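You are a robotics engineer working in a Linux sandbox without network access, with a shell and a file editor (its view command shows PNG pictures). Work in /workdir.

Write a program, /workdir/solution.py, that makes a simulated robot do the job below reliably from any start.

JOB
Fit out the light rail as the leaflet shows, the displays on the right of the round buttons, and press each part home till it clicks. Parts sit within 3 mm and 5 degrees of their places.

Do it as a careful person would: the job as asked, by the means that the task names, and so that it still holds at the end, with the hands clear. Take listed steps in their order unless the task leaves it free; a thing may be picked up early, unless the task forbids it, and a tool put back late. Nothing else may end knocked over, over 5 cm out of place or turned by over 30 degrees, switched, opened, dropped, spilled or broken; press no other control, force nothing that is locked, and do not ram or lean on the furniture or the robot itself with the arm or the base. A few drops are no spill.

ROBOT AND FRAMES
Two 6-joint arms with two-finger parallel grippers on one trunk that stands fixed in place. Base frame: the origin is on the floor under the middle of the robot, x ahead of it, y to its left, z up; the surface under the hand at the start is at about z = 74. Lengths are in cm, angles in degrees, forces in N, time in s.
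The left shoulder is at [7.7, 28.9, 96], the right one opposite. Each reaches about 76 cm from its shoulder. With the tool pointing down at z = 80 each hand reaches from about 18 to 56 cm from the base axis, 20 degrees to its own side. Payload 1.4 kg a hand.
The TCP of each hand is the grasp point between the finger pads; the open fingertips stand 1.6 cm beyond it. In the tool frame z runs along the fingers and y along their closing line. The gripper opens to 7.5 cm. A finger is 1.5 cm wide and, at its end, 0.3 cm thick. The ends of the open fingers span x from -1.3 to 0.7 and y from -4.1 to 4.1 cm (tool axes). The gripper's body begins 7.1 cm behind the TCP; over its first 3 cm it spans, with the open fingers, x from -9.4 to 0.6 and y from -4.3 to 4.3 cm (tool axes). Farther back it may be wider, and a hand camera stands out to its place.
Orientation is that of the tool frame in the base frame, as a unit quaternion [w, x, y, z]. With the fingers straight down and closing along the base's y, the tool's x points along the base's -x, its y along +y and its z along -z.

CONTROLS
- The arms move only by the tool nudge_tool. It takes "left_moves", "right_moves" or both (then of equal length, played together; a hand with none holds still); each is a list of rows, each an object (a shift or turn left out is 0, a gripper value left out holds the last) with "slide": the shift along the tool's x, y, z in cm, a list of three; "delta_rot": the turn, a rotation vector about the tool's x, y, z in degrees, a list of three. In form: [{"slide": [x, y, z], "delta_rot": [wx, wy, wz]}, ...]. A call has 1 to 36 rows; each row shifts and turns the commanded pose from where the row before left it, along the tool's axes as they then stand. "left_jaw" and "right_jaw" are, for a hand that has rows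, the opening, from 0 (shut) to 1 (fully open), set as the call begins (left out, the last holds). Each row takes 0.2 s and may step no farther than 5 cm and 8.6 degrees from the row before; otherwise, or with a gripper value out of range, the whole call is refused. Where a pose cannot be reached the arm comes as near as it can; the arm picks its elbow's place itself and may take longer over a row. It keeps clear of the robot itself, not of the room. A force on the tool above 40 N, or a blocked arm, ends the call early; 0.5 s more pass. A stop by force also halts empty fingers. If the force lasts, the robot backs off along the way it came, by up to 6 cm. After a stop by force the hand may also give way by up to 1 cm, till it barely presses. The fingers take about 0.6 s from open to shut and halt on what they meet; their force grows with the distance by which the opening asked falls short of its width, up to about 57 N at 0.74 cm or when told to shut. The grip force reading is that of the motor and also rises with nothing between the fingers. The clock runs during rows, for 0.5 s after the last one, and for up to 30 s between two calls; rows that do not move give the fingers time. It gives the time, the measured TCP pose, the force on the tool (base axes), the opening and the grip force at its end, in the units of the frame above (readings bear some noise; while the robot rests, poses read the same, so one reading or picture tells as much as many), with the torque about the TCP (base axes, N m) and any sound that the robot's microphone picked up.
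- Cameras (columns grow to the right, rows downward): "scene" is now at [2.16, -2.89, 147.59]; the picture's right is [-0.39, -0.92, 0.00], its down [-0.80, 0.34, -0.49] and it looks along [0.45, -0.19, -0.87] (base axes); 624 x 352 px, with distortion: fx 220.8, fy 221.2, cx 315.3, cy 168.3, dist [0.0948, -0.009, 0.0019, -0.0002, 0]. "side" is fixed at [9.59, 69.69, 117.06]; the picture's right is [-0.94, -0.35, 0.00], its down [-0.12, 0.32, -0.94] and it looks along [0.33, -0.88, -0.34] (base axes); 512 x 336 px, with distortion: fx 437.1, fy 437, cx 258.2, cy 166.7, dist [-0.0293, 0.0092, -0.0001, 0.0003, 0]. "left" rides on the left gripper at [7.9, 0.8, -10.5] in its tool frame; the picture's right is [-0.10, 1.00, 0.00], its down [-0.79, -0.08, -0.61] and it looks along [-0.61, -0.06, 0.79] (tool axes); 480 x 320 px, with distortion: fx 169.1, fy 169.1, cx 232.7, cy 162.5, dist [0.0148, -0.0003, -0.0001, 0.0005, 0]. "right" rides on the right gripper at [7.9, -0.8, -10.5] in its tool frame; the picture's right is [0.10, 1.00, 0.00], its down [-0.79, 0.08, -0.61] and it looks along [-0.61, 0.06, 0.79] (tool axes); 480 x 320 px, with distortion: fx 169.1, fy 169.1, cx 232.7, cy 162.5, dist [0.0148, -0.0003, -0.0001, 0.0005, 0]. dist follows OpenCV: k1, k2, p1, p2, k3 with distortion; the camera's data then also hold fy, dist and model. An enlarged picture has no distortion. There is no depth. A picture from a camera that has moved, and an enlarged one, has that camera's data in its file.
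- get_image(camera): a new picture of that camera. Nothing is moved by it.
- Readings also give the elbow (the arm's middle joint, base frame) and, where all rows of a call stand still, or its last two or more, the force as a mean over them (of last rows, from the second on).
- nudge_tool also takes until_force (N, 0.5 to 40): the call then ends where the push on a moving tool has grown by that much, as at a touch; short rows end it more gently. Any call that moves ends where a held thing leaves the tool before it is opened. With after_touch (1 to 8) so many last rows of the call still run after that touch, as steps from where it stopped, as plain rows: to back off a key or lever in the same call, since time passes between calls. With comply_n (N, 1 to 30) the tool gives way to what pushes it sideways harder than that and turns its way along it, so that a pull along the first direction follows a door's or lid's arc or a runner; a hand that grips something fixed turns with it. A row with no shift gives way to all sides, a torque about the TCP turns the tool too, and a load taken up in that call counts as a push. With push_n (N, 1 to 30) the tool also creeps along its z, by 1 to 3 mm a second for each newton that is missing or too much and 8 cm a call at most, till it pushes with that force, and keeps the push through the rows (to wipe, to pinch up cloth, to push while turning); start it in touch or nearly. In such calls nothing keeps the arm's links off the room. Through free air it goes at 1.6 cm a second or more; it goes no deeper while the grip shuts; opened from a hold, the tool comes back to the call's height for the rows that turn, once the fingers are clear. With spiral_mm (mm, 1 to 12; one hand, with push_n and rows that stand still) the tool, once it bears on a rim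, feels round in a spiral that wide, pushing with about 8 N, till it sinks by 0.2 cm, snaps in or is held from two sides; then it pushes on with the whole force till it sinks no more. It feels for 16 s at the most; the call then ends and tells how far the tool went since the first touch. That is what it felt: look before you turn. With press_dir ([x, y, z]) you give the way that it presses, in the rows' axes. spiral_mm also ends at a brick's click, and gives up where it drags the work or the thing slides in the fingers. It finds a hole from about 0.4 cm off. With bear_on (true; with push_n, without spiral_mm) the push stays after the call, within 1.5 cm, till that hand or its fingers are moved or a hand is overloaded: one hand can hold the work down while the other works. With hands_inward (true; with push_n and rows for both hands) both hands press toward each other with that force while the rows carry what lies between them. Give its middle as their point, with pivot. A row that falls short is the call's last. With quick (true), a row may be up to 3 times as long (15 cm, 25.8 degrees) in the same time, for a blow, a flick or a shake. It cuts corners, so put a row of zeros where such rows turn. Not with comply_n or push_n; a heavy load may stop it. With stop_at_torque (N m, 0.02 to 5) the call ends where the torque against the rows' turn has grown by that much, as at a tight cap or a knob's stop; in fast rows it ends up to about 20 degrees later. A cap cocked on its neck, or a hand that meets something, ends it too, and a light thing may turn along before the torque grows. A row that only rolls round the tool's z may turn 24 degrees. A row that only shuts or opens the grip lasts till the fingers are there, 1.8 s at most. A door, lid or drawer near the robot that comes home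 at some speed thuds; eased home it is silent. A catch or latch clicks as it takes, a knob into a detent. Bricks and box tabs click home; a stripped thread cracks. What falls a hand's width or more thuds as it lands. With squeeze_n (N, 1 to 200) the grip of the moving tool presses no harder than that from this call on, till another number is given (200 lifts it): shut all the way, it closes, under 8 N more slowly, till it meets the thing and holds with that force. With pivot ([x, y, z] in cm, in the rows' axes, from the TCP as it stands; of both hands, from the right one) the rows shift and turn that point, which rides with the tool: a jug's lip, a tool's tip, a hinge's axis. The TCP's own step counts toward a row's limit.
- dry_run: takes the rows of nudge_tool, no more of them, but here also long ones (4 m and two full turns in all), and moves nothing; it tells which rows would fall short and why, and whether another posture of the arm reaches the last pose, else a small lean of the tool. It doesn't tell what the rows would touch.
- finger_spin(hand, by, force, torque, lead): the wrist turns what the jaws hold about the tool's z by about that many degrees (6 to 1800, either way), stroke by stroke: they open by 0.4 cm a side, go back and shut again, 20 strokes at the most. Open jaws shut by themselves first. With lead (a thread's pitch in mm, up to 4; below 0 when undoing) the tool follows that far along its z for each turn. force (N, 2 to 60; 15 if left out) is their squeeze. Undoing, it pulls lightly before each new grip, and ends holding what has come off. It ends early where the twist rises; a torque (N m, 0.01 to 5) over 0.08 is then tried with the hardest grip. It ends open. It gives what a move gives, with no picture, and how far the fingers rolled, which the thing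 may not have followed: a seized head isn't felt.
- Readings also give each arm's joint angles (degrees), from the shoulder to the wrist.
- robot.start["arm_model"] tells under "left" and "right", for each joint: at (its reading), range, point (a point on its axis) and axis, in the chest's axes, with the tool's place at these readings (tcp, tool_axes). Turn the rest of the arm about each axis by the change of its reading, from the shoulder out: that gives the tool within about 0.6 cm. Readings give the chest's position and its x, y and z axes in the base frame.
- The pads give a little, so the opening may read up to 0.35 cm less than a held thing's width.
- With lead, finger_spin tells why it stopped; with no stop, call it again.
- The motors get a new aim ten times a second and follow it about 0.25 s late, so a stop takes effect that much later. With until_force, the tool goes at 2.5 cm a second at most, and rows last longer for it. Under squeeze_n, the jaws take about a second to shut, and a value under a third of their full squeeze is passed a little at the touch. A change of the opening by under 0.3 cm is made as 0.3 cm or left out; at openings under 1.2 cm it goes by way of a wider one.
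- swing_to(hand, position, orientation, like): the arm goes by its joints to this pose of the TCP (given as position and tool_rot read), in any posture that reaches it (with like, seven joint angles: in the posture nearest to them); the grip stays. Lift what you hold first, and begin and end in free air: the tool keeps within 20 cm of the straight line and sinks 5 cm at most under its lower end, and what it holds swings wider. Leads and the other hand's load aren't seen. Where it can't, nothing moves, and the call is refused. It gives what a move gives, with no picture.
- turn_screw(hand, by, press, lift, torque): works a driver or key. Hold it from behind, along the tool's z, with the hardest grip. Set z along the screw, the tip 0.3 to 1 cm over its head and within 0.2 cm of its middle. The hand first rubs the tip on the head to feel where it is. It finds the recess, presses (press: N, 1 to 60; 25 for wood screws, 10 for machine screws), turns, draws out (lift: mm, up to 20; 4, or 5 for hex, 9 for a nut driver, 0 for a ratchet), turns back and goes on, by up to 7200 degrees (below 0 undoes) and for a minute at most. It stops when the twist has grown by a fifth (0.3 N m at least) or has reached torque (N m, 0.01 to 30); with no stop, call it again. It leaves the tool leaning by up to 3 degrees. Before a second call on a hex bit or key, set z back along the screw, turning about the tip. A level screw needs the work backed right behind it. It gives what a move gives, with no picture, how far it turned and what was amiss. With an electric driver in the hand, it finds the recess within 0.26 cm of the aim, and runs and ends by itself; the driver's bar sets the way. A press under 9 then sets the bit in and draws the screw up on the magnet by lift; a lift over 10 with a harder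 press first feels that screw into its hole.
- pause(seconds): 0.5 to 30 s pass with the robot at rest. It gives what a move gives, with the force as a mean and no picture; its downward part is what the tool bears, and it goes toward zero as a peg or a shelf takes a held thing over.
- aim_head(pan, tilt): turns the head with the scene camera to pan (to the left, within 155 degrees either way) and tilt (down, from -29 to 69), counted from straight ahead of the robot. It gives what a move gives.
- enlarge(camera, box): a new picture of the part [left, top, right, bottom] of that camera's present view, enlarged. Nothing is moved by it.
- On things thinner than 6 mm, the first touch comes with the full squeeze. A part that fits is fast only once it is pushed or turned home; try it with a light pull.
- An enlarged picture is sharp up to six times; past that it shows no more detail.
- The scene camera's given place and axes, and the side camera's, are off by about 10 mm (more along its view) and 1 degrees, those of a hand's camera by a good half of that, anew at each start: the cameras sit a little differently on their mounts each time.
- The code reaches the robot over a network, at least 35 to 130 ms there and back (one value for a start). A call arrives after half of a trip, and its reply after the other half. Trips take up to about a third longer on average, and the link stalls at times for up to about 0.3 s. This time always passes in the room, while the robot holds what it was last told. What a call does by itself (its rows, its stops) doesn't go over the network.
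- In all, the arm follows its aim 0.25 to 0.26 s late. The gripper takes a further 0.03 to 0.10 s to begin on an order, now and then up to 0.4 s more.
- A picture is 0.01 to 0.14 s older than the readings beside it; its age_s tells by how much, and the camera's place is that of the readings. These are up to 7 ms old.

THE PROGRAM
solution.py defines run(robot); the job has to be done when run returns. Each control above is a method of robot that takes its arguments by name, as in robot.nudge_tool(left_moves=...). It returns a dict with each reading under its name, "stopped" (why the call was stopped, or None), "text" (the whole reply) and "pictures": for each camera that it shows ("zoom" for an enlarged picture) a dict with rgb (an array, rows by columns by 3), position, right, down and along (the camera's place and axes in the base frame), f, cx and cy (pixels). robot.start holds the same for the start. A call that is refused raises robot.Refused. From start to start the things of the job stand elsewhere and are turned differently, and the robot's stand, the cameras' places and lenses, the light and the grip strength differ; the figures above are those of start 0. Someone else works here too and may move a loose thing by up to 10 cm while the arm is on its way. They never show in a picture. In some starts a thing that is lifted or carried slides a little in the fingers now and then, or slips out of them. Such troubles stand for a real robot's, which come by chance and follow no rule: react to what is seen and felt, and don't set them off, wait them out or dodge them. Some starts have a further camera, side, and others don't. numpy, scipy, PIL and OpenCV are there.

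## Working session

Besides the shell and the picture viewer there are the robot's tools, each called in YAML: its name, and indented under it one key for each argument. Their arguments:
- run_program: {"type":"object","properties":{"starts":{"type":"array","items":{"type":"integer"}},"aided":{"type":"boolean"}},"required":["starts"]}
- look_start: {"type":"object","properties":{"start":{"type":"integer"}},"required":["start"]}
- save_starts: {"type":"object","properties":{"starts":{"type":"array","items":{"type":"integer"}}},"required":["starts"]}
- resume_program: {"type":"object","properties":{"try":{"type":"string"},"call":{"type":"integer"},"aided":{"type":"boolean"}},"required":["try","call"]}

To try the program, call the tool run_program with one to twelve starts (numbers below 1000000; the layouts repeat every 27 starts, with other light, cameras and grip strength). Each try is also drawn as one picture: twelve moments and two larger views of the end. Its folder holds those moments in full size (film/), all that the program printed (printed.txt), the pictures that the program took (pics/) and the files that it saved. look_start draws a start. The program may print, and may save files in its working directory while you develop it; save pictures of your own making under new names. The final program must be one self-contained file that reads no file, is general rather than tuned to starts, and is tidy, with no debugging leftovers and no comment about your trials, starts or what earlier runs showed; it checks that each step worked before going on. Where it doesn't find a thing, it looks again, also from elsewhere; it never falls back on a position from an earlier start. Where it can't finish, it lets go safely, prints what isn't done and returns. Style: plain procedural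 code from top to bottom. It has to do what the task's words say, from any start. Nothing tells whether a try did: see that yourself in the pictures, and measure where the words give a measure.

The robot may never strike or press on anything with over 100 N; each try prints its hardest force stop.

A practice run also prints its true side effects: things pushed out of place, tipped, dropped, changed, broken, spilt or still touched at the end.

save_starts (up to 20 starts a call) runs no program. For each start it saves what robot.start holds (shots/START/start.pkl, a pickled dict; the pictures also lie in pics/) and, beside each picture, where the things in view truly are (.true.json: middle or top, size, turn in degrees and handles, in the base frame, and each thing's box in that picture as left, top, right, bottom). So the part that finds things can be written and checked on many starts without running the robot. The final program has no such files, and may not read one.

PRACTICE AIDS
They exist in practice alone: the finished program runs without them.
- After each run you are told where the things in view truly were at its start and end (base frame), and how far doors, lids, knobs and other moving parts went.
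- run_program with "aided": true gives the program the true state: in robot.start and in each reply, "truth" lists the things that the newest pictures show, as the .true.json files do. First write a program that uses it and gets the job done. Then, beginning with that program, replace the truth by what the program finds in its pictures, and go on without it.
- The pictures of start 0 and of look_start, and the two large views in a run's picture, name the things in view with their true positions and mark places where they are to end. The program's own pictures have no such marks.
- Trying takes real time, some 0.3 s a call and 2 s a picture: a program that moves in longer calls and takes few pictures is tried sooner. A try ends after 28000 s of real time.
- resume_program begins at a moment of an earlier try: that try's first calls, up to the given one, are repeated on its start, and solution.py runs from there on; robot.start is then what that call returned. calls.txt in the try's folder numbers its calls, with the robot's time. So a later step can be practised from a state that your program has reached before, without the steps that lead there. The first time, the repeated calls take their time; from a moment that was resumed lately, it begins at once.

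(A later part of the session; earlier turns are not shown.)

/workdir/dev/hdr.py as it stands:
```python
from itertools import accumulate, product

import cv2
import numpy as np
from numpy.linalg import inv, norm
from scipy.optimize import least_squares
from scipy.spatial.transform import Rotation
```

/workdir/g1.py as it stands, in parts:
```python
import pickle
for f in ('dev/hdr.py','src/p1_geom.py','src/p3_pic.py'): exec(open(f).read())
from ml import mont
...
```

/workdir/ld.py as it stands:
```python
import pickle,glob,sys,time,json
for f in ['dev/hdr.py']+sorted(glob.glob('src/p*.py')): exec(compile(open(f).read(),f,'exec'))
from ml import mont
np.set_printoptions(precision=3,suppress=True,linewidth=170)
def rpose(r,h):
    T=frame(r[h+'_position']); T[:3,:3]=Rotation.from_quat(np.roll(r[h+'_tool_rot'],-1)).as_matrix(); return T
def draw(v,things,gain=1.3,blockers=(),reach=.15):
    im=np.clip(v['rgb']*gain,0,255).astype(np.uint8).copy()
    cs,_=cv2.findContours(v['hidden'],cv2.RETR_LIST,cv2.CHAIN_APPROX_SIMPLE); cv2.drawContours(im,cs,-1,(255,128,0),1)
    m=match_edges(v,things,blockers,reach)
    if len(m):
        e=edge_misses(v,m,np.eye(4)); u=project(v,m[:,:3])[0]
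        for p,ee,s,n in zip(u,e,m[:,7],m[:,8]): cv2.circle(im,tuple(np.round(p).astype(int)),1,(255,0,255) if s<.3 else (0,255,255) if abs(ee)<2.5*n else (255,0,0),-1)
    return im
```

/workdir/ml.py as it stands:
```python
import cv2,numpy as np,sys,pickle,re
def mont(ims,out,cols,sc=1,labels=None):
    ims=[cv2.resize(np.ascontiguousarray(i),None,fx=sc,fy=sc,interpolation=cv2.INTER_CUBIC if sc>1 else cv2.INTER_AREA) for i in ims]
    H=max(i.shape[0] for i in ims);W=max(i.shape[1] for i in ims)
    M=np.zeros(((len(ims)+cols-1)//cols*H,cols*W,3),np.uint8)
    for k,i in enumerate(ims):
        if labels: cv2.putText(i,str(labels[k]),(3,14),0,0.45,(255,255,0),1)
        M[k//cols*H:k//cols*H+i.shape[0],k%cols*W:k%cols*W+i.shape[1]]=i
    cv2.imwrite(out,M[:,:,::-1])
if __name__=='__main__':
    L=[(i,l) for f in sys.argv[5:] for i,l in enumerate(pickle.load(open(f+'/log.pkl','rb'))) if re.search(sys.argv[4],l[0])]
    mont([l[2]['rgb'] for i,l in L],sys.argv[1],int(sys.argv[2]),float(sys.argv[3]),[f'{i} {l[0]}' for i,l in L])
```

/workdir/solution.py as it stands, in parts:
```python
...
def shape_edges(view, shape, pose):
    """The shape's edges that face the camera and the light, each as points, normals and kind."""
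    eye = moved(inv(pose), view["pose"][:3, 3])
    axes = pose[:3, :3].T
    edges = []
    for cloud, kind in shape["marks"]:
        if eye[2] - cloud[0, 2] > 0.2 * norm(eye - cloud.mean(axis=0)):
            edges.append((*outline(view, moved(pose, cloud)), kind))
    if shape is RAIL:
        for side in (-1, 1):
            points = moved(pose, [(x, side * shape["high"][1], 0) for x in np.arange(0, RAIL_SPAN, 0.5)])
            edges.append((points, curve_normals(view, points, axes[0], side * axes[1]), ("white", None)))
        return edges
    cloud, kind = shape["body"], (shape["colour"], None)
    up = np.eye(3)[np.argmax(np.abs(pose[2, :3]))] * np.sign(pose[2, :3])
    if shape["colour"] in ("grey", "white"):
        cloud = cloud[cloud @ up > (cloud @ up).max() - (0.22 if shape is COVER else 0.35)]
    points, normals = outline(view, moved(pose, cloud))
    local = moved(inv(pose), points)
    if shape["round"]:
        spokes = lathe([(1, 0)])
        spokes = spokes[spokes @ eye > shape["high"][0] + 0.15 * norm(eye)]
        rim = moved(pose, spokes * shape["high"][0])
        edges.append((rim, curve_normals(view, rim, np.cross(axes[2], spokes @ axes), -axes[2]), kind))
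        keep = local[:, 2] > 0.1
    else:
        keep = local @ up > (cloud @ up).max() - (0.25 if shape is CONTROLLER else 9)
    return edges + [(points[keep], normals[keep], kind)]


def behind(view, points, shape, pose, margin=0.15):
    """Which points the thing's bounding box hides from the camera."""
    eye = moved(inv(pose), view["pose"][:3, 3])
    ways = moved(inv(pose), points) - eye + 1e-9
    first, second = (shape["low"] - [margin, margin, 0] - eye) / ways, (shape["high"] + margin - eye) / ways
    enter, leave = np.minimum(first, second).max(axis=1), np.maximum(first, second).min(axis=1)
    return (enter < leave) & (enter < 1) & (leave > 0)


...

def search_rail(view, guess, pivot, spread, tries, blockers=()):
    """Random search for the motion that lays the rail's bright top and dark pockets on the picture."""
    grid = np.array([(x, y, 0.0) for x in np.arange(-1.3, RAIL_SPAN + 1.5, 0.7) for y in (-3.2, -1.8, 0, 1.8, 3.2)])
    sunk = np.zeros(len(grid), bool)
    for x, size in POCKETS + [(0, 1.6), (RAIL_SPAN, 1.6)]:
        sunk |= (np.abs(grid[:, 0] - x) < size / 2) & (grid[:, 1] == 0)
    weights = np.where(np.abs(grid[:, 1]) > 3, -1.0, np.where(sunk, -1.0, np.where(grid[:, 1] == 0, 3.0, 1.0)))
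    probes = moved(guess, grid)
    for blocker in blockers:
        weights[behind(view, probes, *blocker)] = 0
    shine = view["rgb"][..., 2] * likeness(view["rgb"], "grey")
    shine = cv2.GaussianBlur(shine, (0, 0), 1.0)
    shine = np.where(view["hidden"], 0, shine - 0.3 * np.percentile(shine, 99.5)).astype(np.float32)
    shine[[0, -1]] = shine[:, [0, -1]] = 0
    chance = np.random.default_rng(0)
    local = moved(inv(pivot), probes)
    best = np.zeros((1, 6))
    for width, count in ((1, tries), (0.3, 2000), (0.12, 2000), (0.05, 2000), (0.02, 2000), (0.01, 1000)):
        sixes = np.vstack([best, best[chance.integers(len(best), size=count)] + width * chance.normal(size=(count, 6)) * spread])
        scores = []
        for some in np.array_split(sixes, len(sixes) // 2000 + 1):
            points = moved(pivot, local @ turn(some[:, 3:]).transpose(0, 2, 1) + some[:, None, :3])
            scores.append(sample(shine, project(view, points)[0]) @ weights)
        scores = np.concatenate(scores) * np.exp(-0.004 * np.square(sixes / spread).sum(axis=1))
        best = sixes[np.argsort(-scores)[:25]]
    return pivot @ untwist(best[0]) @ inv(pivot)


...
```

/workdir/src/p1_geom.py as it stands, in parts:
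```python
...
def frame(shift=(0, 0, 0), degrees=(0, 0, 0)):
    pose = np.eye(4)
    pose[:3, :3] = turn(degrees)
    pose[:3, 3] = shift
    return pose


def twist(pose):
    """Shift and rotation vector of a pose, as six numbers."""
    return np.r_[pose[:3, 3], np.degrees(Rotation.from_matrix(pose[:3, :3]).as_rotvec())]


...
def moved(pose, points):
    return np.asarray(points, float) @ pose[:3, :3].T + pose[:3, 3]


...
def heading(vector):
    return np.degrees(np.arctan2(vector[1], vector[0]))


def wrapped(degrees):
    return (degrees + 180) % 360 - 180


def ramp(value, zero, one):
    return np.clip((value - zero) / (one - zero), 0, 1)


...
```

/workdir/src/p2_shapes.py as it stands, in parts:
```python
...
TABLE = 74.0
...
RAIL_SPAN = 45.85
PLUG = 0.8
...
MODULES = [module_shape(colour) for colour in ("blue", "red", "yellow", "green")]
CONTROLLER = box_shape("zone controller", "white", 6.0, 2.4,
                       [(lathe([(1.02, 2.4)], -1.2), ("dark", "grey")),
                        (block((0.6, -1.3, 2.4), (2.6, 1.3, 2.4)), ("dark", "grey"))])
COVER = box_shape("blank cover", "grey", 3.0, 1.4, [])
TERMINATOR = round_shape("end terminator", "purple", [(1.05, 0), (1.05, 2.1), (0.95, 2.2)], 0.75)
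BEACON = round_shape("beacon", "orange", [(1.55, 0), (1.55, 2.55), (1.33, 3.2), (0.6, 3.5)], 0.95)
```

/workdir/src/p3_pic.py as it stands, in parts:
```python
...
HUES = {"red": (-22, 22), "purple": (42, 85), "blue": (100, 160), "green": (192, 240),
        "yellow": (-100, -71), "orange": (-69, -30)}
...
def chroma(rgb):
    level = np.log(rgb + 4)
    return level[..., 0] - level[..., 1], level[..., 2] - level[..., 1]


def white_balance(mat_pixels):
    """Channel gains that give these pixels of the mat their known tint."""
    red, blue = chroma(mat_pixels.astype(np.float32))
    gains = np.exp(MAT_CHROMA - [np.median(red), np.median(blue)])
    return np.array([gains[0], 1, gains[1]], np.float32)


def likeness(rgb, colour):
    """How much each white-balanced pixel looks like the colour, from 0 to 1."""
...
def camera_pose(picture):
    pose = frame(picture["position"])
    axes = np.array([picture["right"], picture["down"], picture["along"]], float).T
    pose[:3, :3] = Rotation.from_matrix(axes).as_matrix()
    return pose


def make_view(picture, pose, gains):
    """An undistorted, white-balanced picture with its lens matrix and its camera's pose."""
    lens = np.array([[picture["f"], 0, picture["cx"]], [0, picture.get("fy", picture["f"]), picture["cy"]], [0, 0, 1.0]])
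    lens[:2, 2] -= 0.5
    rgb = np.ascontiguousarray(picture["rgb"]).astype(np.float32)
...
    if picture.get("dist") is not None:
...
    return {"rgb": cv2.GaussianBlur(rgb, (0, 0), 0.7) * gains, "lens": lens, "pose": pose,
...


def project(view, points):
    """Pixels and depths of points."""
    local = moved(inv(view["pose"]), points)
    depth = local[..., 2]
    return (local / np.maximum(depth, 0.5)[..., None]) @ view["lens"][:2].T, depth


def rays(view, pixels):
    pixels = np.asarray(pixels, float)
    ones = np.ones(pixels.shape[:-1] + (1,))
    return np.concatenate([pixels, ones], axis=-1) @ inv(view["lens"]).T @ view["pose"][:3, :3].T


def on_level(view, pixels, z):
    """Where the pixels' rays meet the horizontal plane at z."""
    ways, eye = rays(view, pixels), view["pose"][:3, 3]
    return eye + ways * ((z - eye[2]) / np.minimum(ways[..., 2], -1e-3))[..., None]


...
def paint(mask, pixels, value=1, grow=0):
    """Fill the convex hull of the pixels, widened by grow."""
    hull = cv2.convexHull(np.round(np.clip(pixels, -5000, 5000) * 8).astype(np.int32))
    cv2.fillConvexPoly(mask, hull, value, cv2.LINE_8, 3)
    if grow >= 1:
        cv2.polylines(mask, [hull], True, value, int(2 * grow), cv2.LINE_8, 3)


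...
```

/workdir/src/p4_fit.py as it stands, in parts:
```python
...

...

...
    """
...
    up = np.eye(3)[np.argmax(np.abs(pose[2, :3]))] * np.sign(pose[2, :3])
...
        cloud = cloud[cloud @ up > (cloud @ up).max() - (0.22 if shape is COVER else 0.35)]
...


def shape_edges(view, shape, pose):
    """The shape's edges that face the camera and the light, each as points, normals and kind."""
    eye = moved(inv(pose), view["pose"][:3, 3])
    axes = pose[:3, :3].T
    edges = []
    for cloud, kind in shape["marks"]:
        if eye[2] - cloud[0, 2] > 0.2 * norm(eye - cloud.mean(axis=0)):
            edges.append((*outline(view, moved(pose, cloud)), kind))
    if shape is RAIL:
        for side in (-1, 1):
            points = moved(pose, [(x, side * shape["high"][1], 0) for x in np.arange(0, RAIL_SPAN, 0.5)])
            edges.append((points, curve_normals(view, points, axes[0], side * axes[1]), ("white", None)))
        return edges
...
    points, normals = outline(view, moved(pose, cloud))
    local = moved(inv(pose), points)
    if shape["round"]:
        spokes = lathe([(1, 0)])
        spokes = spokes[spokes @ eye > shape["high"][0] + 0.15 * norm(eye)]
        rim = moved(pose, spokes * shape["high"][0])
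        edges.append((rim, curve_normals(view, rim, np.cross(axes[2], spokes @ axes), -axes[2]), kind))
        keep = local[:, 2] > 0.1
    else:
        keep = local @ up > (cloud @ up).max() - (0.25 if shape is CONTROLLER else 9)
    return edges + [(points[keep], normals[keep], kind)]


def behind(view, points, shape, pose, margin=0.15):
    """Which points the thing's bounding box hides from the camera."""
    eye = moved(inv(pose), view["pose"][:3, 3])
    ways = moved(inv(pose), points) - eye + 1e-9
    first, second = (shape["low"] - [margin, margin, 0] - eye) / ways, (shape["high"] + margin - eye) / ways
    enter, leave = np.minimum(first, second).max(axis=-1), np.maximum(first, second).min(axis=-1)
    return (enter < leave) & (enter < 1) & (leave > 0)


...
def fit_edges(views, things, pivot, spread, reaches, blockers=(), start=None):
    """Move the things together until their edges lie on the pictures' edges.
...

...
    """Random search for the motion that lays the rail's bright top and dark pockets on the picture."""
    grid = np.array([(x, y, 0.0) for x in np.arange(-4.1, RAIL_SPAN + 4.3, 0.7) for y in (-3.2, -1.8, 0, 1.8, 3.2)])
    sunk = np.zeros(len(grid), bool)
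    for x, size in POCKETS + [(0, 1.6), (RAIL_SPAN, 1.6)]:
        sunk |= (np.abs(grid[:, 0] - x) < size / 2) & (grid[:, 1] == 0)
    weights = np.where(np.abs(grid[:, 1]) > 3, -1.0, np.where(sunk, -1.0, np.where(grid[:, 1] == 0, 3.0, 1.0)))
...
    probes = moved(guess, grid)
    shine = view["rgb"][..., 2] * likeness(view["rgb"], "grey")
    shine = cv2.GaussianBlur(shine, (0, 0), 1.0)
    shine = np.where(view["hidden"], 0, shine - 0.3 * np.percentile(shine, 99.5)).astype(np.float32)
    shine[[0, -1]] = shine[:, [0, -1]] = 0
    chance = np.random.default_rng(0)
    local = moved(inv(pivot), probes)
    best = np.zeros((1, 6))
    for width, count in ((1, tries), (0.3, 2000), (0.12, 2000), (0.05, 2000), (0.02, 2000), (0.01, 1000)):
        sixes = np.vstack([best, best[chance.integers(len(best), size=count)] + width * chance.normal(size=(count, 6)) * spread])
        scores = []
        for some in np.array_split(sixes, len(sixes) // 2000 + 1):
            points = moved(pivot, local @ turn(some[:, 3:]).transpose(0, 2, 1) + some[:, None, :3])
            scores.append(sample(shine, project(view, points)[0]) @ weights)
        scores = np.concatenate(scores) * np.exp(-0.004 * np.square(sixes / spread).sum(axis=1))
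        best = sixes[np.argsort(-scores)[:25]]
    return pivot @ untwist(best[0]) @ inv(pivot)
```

```bash
cd /workdir; python3 - <<'E'
s=open('src/p4_fit.py').read()
s=s.replace('''def shape_edges(view, shape, pose):''','''def lit_cloud(shape, pose):
    """The part of the body that shows its colour, and the body's upward axis.

    The sides of the colourless parts are too dark to tell from their shadows.
    """
    cloud = shape["body"]
    up = np.eye(3)[np.argmax(np.abs(pose[2, :3]))] * np.sign(pose[2, :3])
    if shape["colour"] not in HUES:
        cloud = cloud[cloud @ up > (cloud @ up).max() - (0.22 if shape is COVER else 0.35)]
    return cloud, up


def shape_edges(view, shape, pose):''')
s=s.replace('''    cloud, kind = shape["body"], (shape["colour"], None)
    up = np.eye(3)[np.argmax(np.abs(pose[2, :3]))] * np.sign(pose[2, :3])
    if shape["colour"] in ("grey", "white"):
        cloud = cloud[cloud @ up > (cloud @ up).max() - (0.22 if shape is COVER else 0.35)]
''','''    (cloud, up), kind = lit_cloud(shape, pose), (shape["colour"], None)
''')
s=s.replace("np.arange(-1.3, RAIL_SPAN + 1.5, 0.7)","np.arange(-4.1, RAIL_SPAN + 4.3, 0.7)")
s=s.replace('''    probes = moved(guess, grid)
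''','''    beyond = np.abs(grid[:, 0] - RAIL_SPAN / 2) > RAIL_SPAN / 2 + 1.6
    weights[beyond] = np.where(grid[beyond, 1] == 0, 0, -2)
    probes = moved(guess, grid)
''')
s=s.replace('''    for blocker in blockers:
        weights[behind(view, probes, *blocker)] = 0
''','').replace("def search_rail(view, guess, pivot, spread, tries, blockers=()):","def search_rail(view, guess, pivot, spread, tries):")
s=s.replace("max(axis=1), np.maximum(first, second).min(axis=1)","max(axis=-1), np.maximum(first, second).min(axis=-1)")
open('src/p4_fit.py','w').write(s)
s=open('src/p3_pic.py').read()
s=s.replace('''    if picture.get("dist") is not None:
        rgb = cv2.undistort(rgb, lens, np.array(picture["dist"], float))
    return {"rgb": cv2.GaussianBlur(rgb, (0, 0), 0.7) * gains, "lens": lens, "pose": pose,
            "hidden": np.zeros(rgb.shape[:2], np.uint8)}''','''    filled = np.ones(rgb.shape[:2], np.uint8)
    if picture.get("dist") is not None:
        rgb, filled = (cv2.undistort(image, lens, np.array(picture["dist"], float)) for image in (rgb, filled))
    return {"rgb": cv2.GaussianBlur(rgb, (0, 0), 0.7) * gains, "lens": lens, "pose": pose,
            "hidden": cv2.dilate(1 - filled, np.ones((5, 5), np.uint8))}''')
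open('src/p3_pic.py','w').write(s)
E
cat > src/p5_find.py <<'E'
# ---------------------------------------------------------------- finding loose parts

PATCH_SCALE = 8


def resting_poses(shape):
    """The ways in which a part can rest on a level face at the origin, the usual one first."""
    x, y, height = shape["high"]
    upright, inverted = frame((0, 0, PLUG)), frame((0, 0, height), (180, 0, 0))
    on_end = [frame((-sign * height / 2, 0, x), (0, 90 * sign, 0)) for sign in (1, -1)]
    on_side = [frame((0, sign * height / 2, y), (90 * sign, 0, 0)) for sign in (1, -1)]
    return [on_end[0], upright, inverted] if shape["round"] else [upright, inverted] + on_side + on_end


def middle(shape, pose):
    return moved(pose, (shape["low"] + shape["high"]) / 2)


def without(view, things, margin=0.3):
    """The view with these things masked out."""
    height, width = view["hidden"].shape
    pixels = np.dstack(np.meshgrid(np.arange(1, width + 1, 3), np.arange(1, height + 1, 3)))
    far = view["pose"][:3, 3] + 300 * rays(view, pixels)
    covered = np.zeros(pixels.shape[:2], bool)
    for shape, pose in things:
        covered |= behind(view, far, shape, pose, margin)
    return dict(view, hidden=view["hidden"] | covered.repeat(3, axis=0).repeat(3, axis=1)[:height, :width])


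def patch(view, centre, radius):
    """The square around a point, resampled to PATCH_SCALE pixels a centimetre."""
    (column, row), depth = project(view, centre)
    zoom, half = PATCH_SCALE * max(depth, 3) / view["lens"][0, 0], round(PATCH_SCALE * radius)
    warp = np.array([[zoom, 0, half - zoom * column], [0, zoom, half - zoom * row], [0, 0, 1]])
    rgb = cv2.GaussianBlur(view["rgb"], (0, 0), 0.4 / zoom) if zoom < 0.5 else view["rgb"]
    size = (2 * half + 1, 2 * half + 1)
    return dict(view, lens=warp @ view["lens"], rgb=cv2.warpAffine(rgb, warp[:2], size),
                hidden=cv2.warpAffine(view["hidden"], warp[:2], size, flags=cv2.INTER_NEAREST, borderValue=1))


def sketch(view, shape, pose):
    """Where the part shows its colour, where it is light (1) or dark (-1), and all that it covers."""
    labels = np.zeros(view["hidden"].shape, np.uint8)
    eye = moved(inv(pose), view["pose"][:3, 3])
    layers = [(shape["plug"], 4), (shape["body"], 1), (lit_cloud(shape, pose)[0], 2)]
    if eye[2] < 0:
        layers += [(shape["body"][shape["body"][:, 2] == 0], 1)] if shape is TERMINATOR and pose[2, 2] > -0.5 else []
        layers += [(shape["plug"], 4)]
    if eye[2] > shape["high"][2] and shape["marks"]:
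        layers += [(shape["marks"][0][0], 1 if shape is CONTROLLER else 3), (shape["marks"][1][0], 4)]
    for cloud, label in layers:
        paint(labels, project(view, moved(pose, cloud))[0], label)
    return np.float32(labels == 2), np.float32(labels == 3) - np.float32(labels == 4), np.uint8(labels > 0)


def match_part(view, shape, centre, radius, level=TABLE):
    """The resting poses within radius of centre that fit the picture best, each with its quality."""
    near = patch(view, centre, radius + 5.5)
    rgb, seen = near["rgb"], np.float32(near["hidden"] == 0)
    mat = (likeness(rgb, "mat") > 0.5) & (seen > 0)
    if mat.sum() < 50:
        return []
    brightness = rgb[..., 1] / np.median(rgb[..., 1][mat])
    body = likeness(rgb, shape["colour"])
    if shape["colour"] not in HUES:
        body *= ramp(brightness, 1.0, 1.3) if shape is CONTROLLER else ramp(brightness, 1.8, 1.5)
    tone = np.clip((brightness - 1.25) / 0.5, -1, 1) * ramp(sum(chroma(rgb)), -0.21, -0.11) * (1 - body)
    border = round(PATCH_SCALE * radius)
    inner = (slice(border, -border),) * 2
    results = []
    for way, rest in enumerate(resting_poses(shape)):
        height = level + middle(shape, rest)[2]
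        pixel = project(near, centre)[0]
        spot = on_level(near, pixel, height)
        for yaw in range(0, 360, 20 if way else 10):
            pose = frame((*spot[:2], level), (0, 0, yaw)) @ rest
            coloured, toned, _ = sketch(near, shape, pose)
            scores = cv2.matchTemplate(np.float32((2 * body - 1) * seen), coloured[inner], cv2.TM_CCORR)
            scores += cv2.matchTemplate(np.float32(tone * seen), toned[inner], cv2.TM_CCORR)
            _, score, _, corner = cv2.minMaxLoc(scores)
            shift = on_level(near, pixel + corner - border, height) - spot
            results.append((score * (0.85 if way else 1), frame(shift) @ pose))
    best = []
    for score, pose in sorted(results, key=lambda result: -result[0]):
        if len(best) == 2 or score <= 0 or (best and score < 0.8 * best[0]["score"]):
            break
        if all(norm(twist(inv(other["pose"]) @ pose)[3:]) > 50 for other in best):
            coloured, _, covered = sketch(near, shape, pose)
            around = (cv2.dilate(covered, np.ones((9, 9), np.uint8)) - covered) * seen
            inside = (body * coloured * seen).sum() / max((coloured * seen).sum(), 0.5 * coloured.sum(), 1)
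            best.append({"score": score, "pose": pose, "quality": inside - (body * around).sum() / max(around.sum(), 1)})
    return best


def locate_part(views, shape, centre, radius, others, slack, level=TABLE):
    """Pose and quality of a resting part near centre, or None. slack allows for an error in the camera's height."""
    masked = without(views[0], others)
    found = match_part(masked, shape, centre, radius, level)
    if found and norm(middle(shape, found[0]["pose"]) - centre) > 0.07 * norm(views[0]["pose"][:3, 3] - centre):
        found = match_part(masked, shape, middle(shape, found[0]["pose"]), 1, level)
    found = [match for match in found if match["quality"] > 0.55]
    for match in found:
        fit = fit_edges(views, [(shape, match["pose"])], frame(middle(shape, match["pose"])),
                        np.array([0.5, 0.5, slack, 2 * slack, 2 * slack, 8]), (0.4, 0.25, 0.15), others)
        match.update(pose=fit["motion"] @ match["pose"], share=fit["share"], score=match["score"] * (1 + fit["share"]))
    return max(found, key=lambda match: match["score"], default=None)


def find_parts(view, shape, others, area):
    """All loose parts of this shape in the masked area of a picture, the clearest first."""
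    mask = (cv2.blur(likeness(view["rgb"], shape["colour"]), (3, 3)) > 0.5) & area
    count, _, stats, centres = cv2.connectedComponentsWithStats(np.uint8(mask))
    found = []
    for label in range(1, count):
        centre = on_level(view, centres[label], TABLE + 1.7)
        size = stats[label, cv2.CC_STAT_AREA] * (project(view, centre)[1] / view["lens"][0, 0]) ** 2
        if (1.2 if shape["round"] else 2.5) < size < 70:
            match = locate_part([patch(view, centre, 9), view], shape, centre, 3, others, 0.02)
            if match:
                found.append(match)
    distinct = []
    for match in sorted(found, key=lambda match: -match["quality"] - match["share"]):
        if all(norm(middle(shape, match["pose"]) - middle(shape, other["pose"])) > 2 for other in distinct):
            distinct.append(match)
    return distinct


E
cat > t1.py <<'E'
from ld import *
SH={'zone controller':[CONTROLLER],'blank cover':[COVER],'end terminator':[TERMINATOR],'beacon':[BEACON],'light module':MODULES}
ims=[]
for st in (0,2,10,16):
    L=pickle.load(open(f'runs/005_start{st}/log.pkl','rb'));s=pickle.load(open(f'shots/{st}/start.pkl','rb'))
    for i,(tag,h,p,r,tr) in enumerate(L):
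        if not tag.endswith(' z'):continue
        name=tag[:-2];tr=tr['things'] if isinstance(tr,dict) else tr
        c=[t for t in tr if t['name']==name and norm(np.array(t['centre'][:2])-r[h+'_position'][:2])<1]
        if not c: continue
        t=c[0]; v=make_view(p,camera_pose(p),white_balance(p['rgb'])); t0=time.time()
        ms=[(m,sh) for sh in SH[name] for m in [locate_part([v],sh,np.array(t['centre']),3,[],1.)] if m]
        if not ms: print(st,i,name,'NONE'); continue
        m,sh=max(ms,key=lambda x:x[0]['score']); T=m['pose']
        yaw=heading(T[:3,2 if sh['round'] else 0]); dy=wrapped(yaw-t['yaw']); dy=wrapped(2*dy)/2 if sh is COVER else dy
        print(st,i,sh['name'],middle(sh,T)-t['centre'],round(dy,1),round(T[2,2],2),round(float(m['quality']),2),round(m['share'],2),round(time.time()-t0,2))
        if sh in (COVER,TERMINATOR) if False else sh is COVER or sh is TERMINATOR or sh is CONTROLLER: ims.append(draw(v,[(sh,T)],1.6)[20:300,100:380])
mont(ims,'v/a.png',7,.95)
E
python3 t1.py
```

```text
0 8 red module [-0.193  0.333  0.379] 2.4 1.0 0.9 0.98 1.31
0 10 green module [0.044 0.534 0.577] 1.7 1.0 0.75 0.85 0.97
0 12 beacon [ 0.205  0.122 -0.362] 4.3 0.01 0.82 0.79 0.14
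0 17 end terminator [-0.103  0.008 -0.426] -5.5 -0.01 0.8 0.76 0.15
0 21 blue module [-0.144  0.062  0.414] -4.4 1.0 0.85 1.0 0.97
0 23 blank cover [-0.105  0.162  0.063] -5.1 1.0 0.91 0.93 0.25
0 25 yellow module [-0.429  0.257  0.508] -4.5 1.0 0.85 1.0 0.97
0 27 blank cover [-0.1   -0.257  0.255] -5.2 1.0 0.92 1.0 0.26
0 29 end terminator [-0.534  0.566  0.366] -4.0 0.01 0.86 0.67 0.15
2 8 end terminator [ 0.771 -0.941  1.098] 1.3 0.05 0.9 0.86 0.25
2 10 red module [0.283 0.102 1.486] 2.8 1.0 0.66 0.96 1.0
2 12 end terminator [ 0.674 -0.002  0.907] 2.7 0.02 0.89 0.78 0.15
2 14 beacon [0.277 0.055 1.466] 1.6 -0.01 0.72 0.79 0.25
2 19 blue module [-0.399  0.657  0.176] -0.5 1.0 0.89 1.0 1.52
2 21 blank cover [-0.141  0.391  0.041] 0.4 1.0 0.91 1.0 0.25
2 23 yellow module [-0.462  0.237  0.375] -0.1 1.0 0.78 0.99 0.98
2 25 blank cover [0.133 0.464 0.158] -1.0 1.0 0.91 0.99 0.25
2 27 green module [-0.165  0.172  0.165] -0.2 1.0 0.73 0.8 0.98
10 8 end terminator [ 0.152 -0.064  0.606] -1.4 0.01 0.74 0.63 0.14
10 10 zone controller [ 0.609 -0.086 -0.177] 178.8 -1.0 0.77 0.91 0.25
10 12 red module [-0.473  0.394  0.866] -2.1 1.0 0.8 0.99 1.49
10 14 blank cover [0.102 0.383 0.819] -1.7 1.0 0.95 1.0 0.25
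10 16 green module [-0.55   0.331  0.724] -2.2 1.0 0.82 0.98 0.98
10 18 end terminator [0.174 0.182 0.213] -2.2 0.0 0.89 0.75 0.15
10 20 beacon [-0.031  0.377  0.216] -2.0 -0.01 0.91 0.81 0.14
10 25 blue module [-0.358  0.172  0.39 ] -0.9 1.0 0.9 0.94 1.53
10 27 blank cover [-0.287  0.098 -0.314] -1.2 1.0 0.81 0.99 0.42
10 29 blank cover [-0.249 -0.267 -0.188] -0.6 1.0 0.82 1.0 0.24
10 31 yellow module [-0.459  0.039  0.343] -0.9 1.0 0.81 0.89 0.98
16 8 end terminator [-0.629  0.63   0.877] -1.7 0.03 0.86 0.98 0.15
16 10 red module [-0.547  0.291  1.704] -2.7 1.0 0.66 0.99 1.52
16 12 yellow module [-0.386  0.719  1.321] -0.7 1.0 0.65 0.85 0.96
16 17 zone controller [ 0.619 -0.006  0.04 ] -3.5 -1.0 0.63 1.0 0.25
16 19 blue module [0.285 0.194 0.105] -3.1 1.0 0.83 0.98 0.95
16 21 blank cover [ 0.207 -0.252  0.314] -3.9 1.0 0.91 1.0 0.24
16 23 blank cover [ 0.342 -0.192  0.104] -3.2 1.0 0.92 1.0 0.25
16 25 blank cover [-0.049  0.504  0.275] -3.0 1.0 0.93 0.99 0.24
16 27 green module [-0.224  0.815  0.362] -3.2 1.0 0.86 0.99 0.96
16 29 end terminator [ 0.618  1.111 -0.081] -16.5 -0.0 0.83 0.38 0.15
16 31 beacon [ 0.082  0.647 -0.039] -2.9 0.01 0.93 0.87 0.15
```

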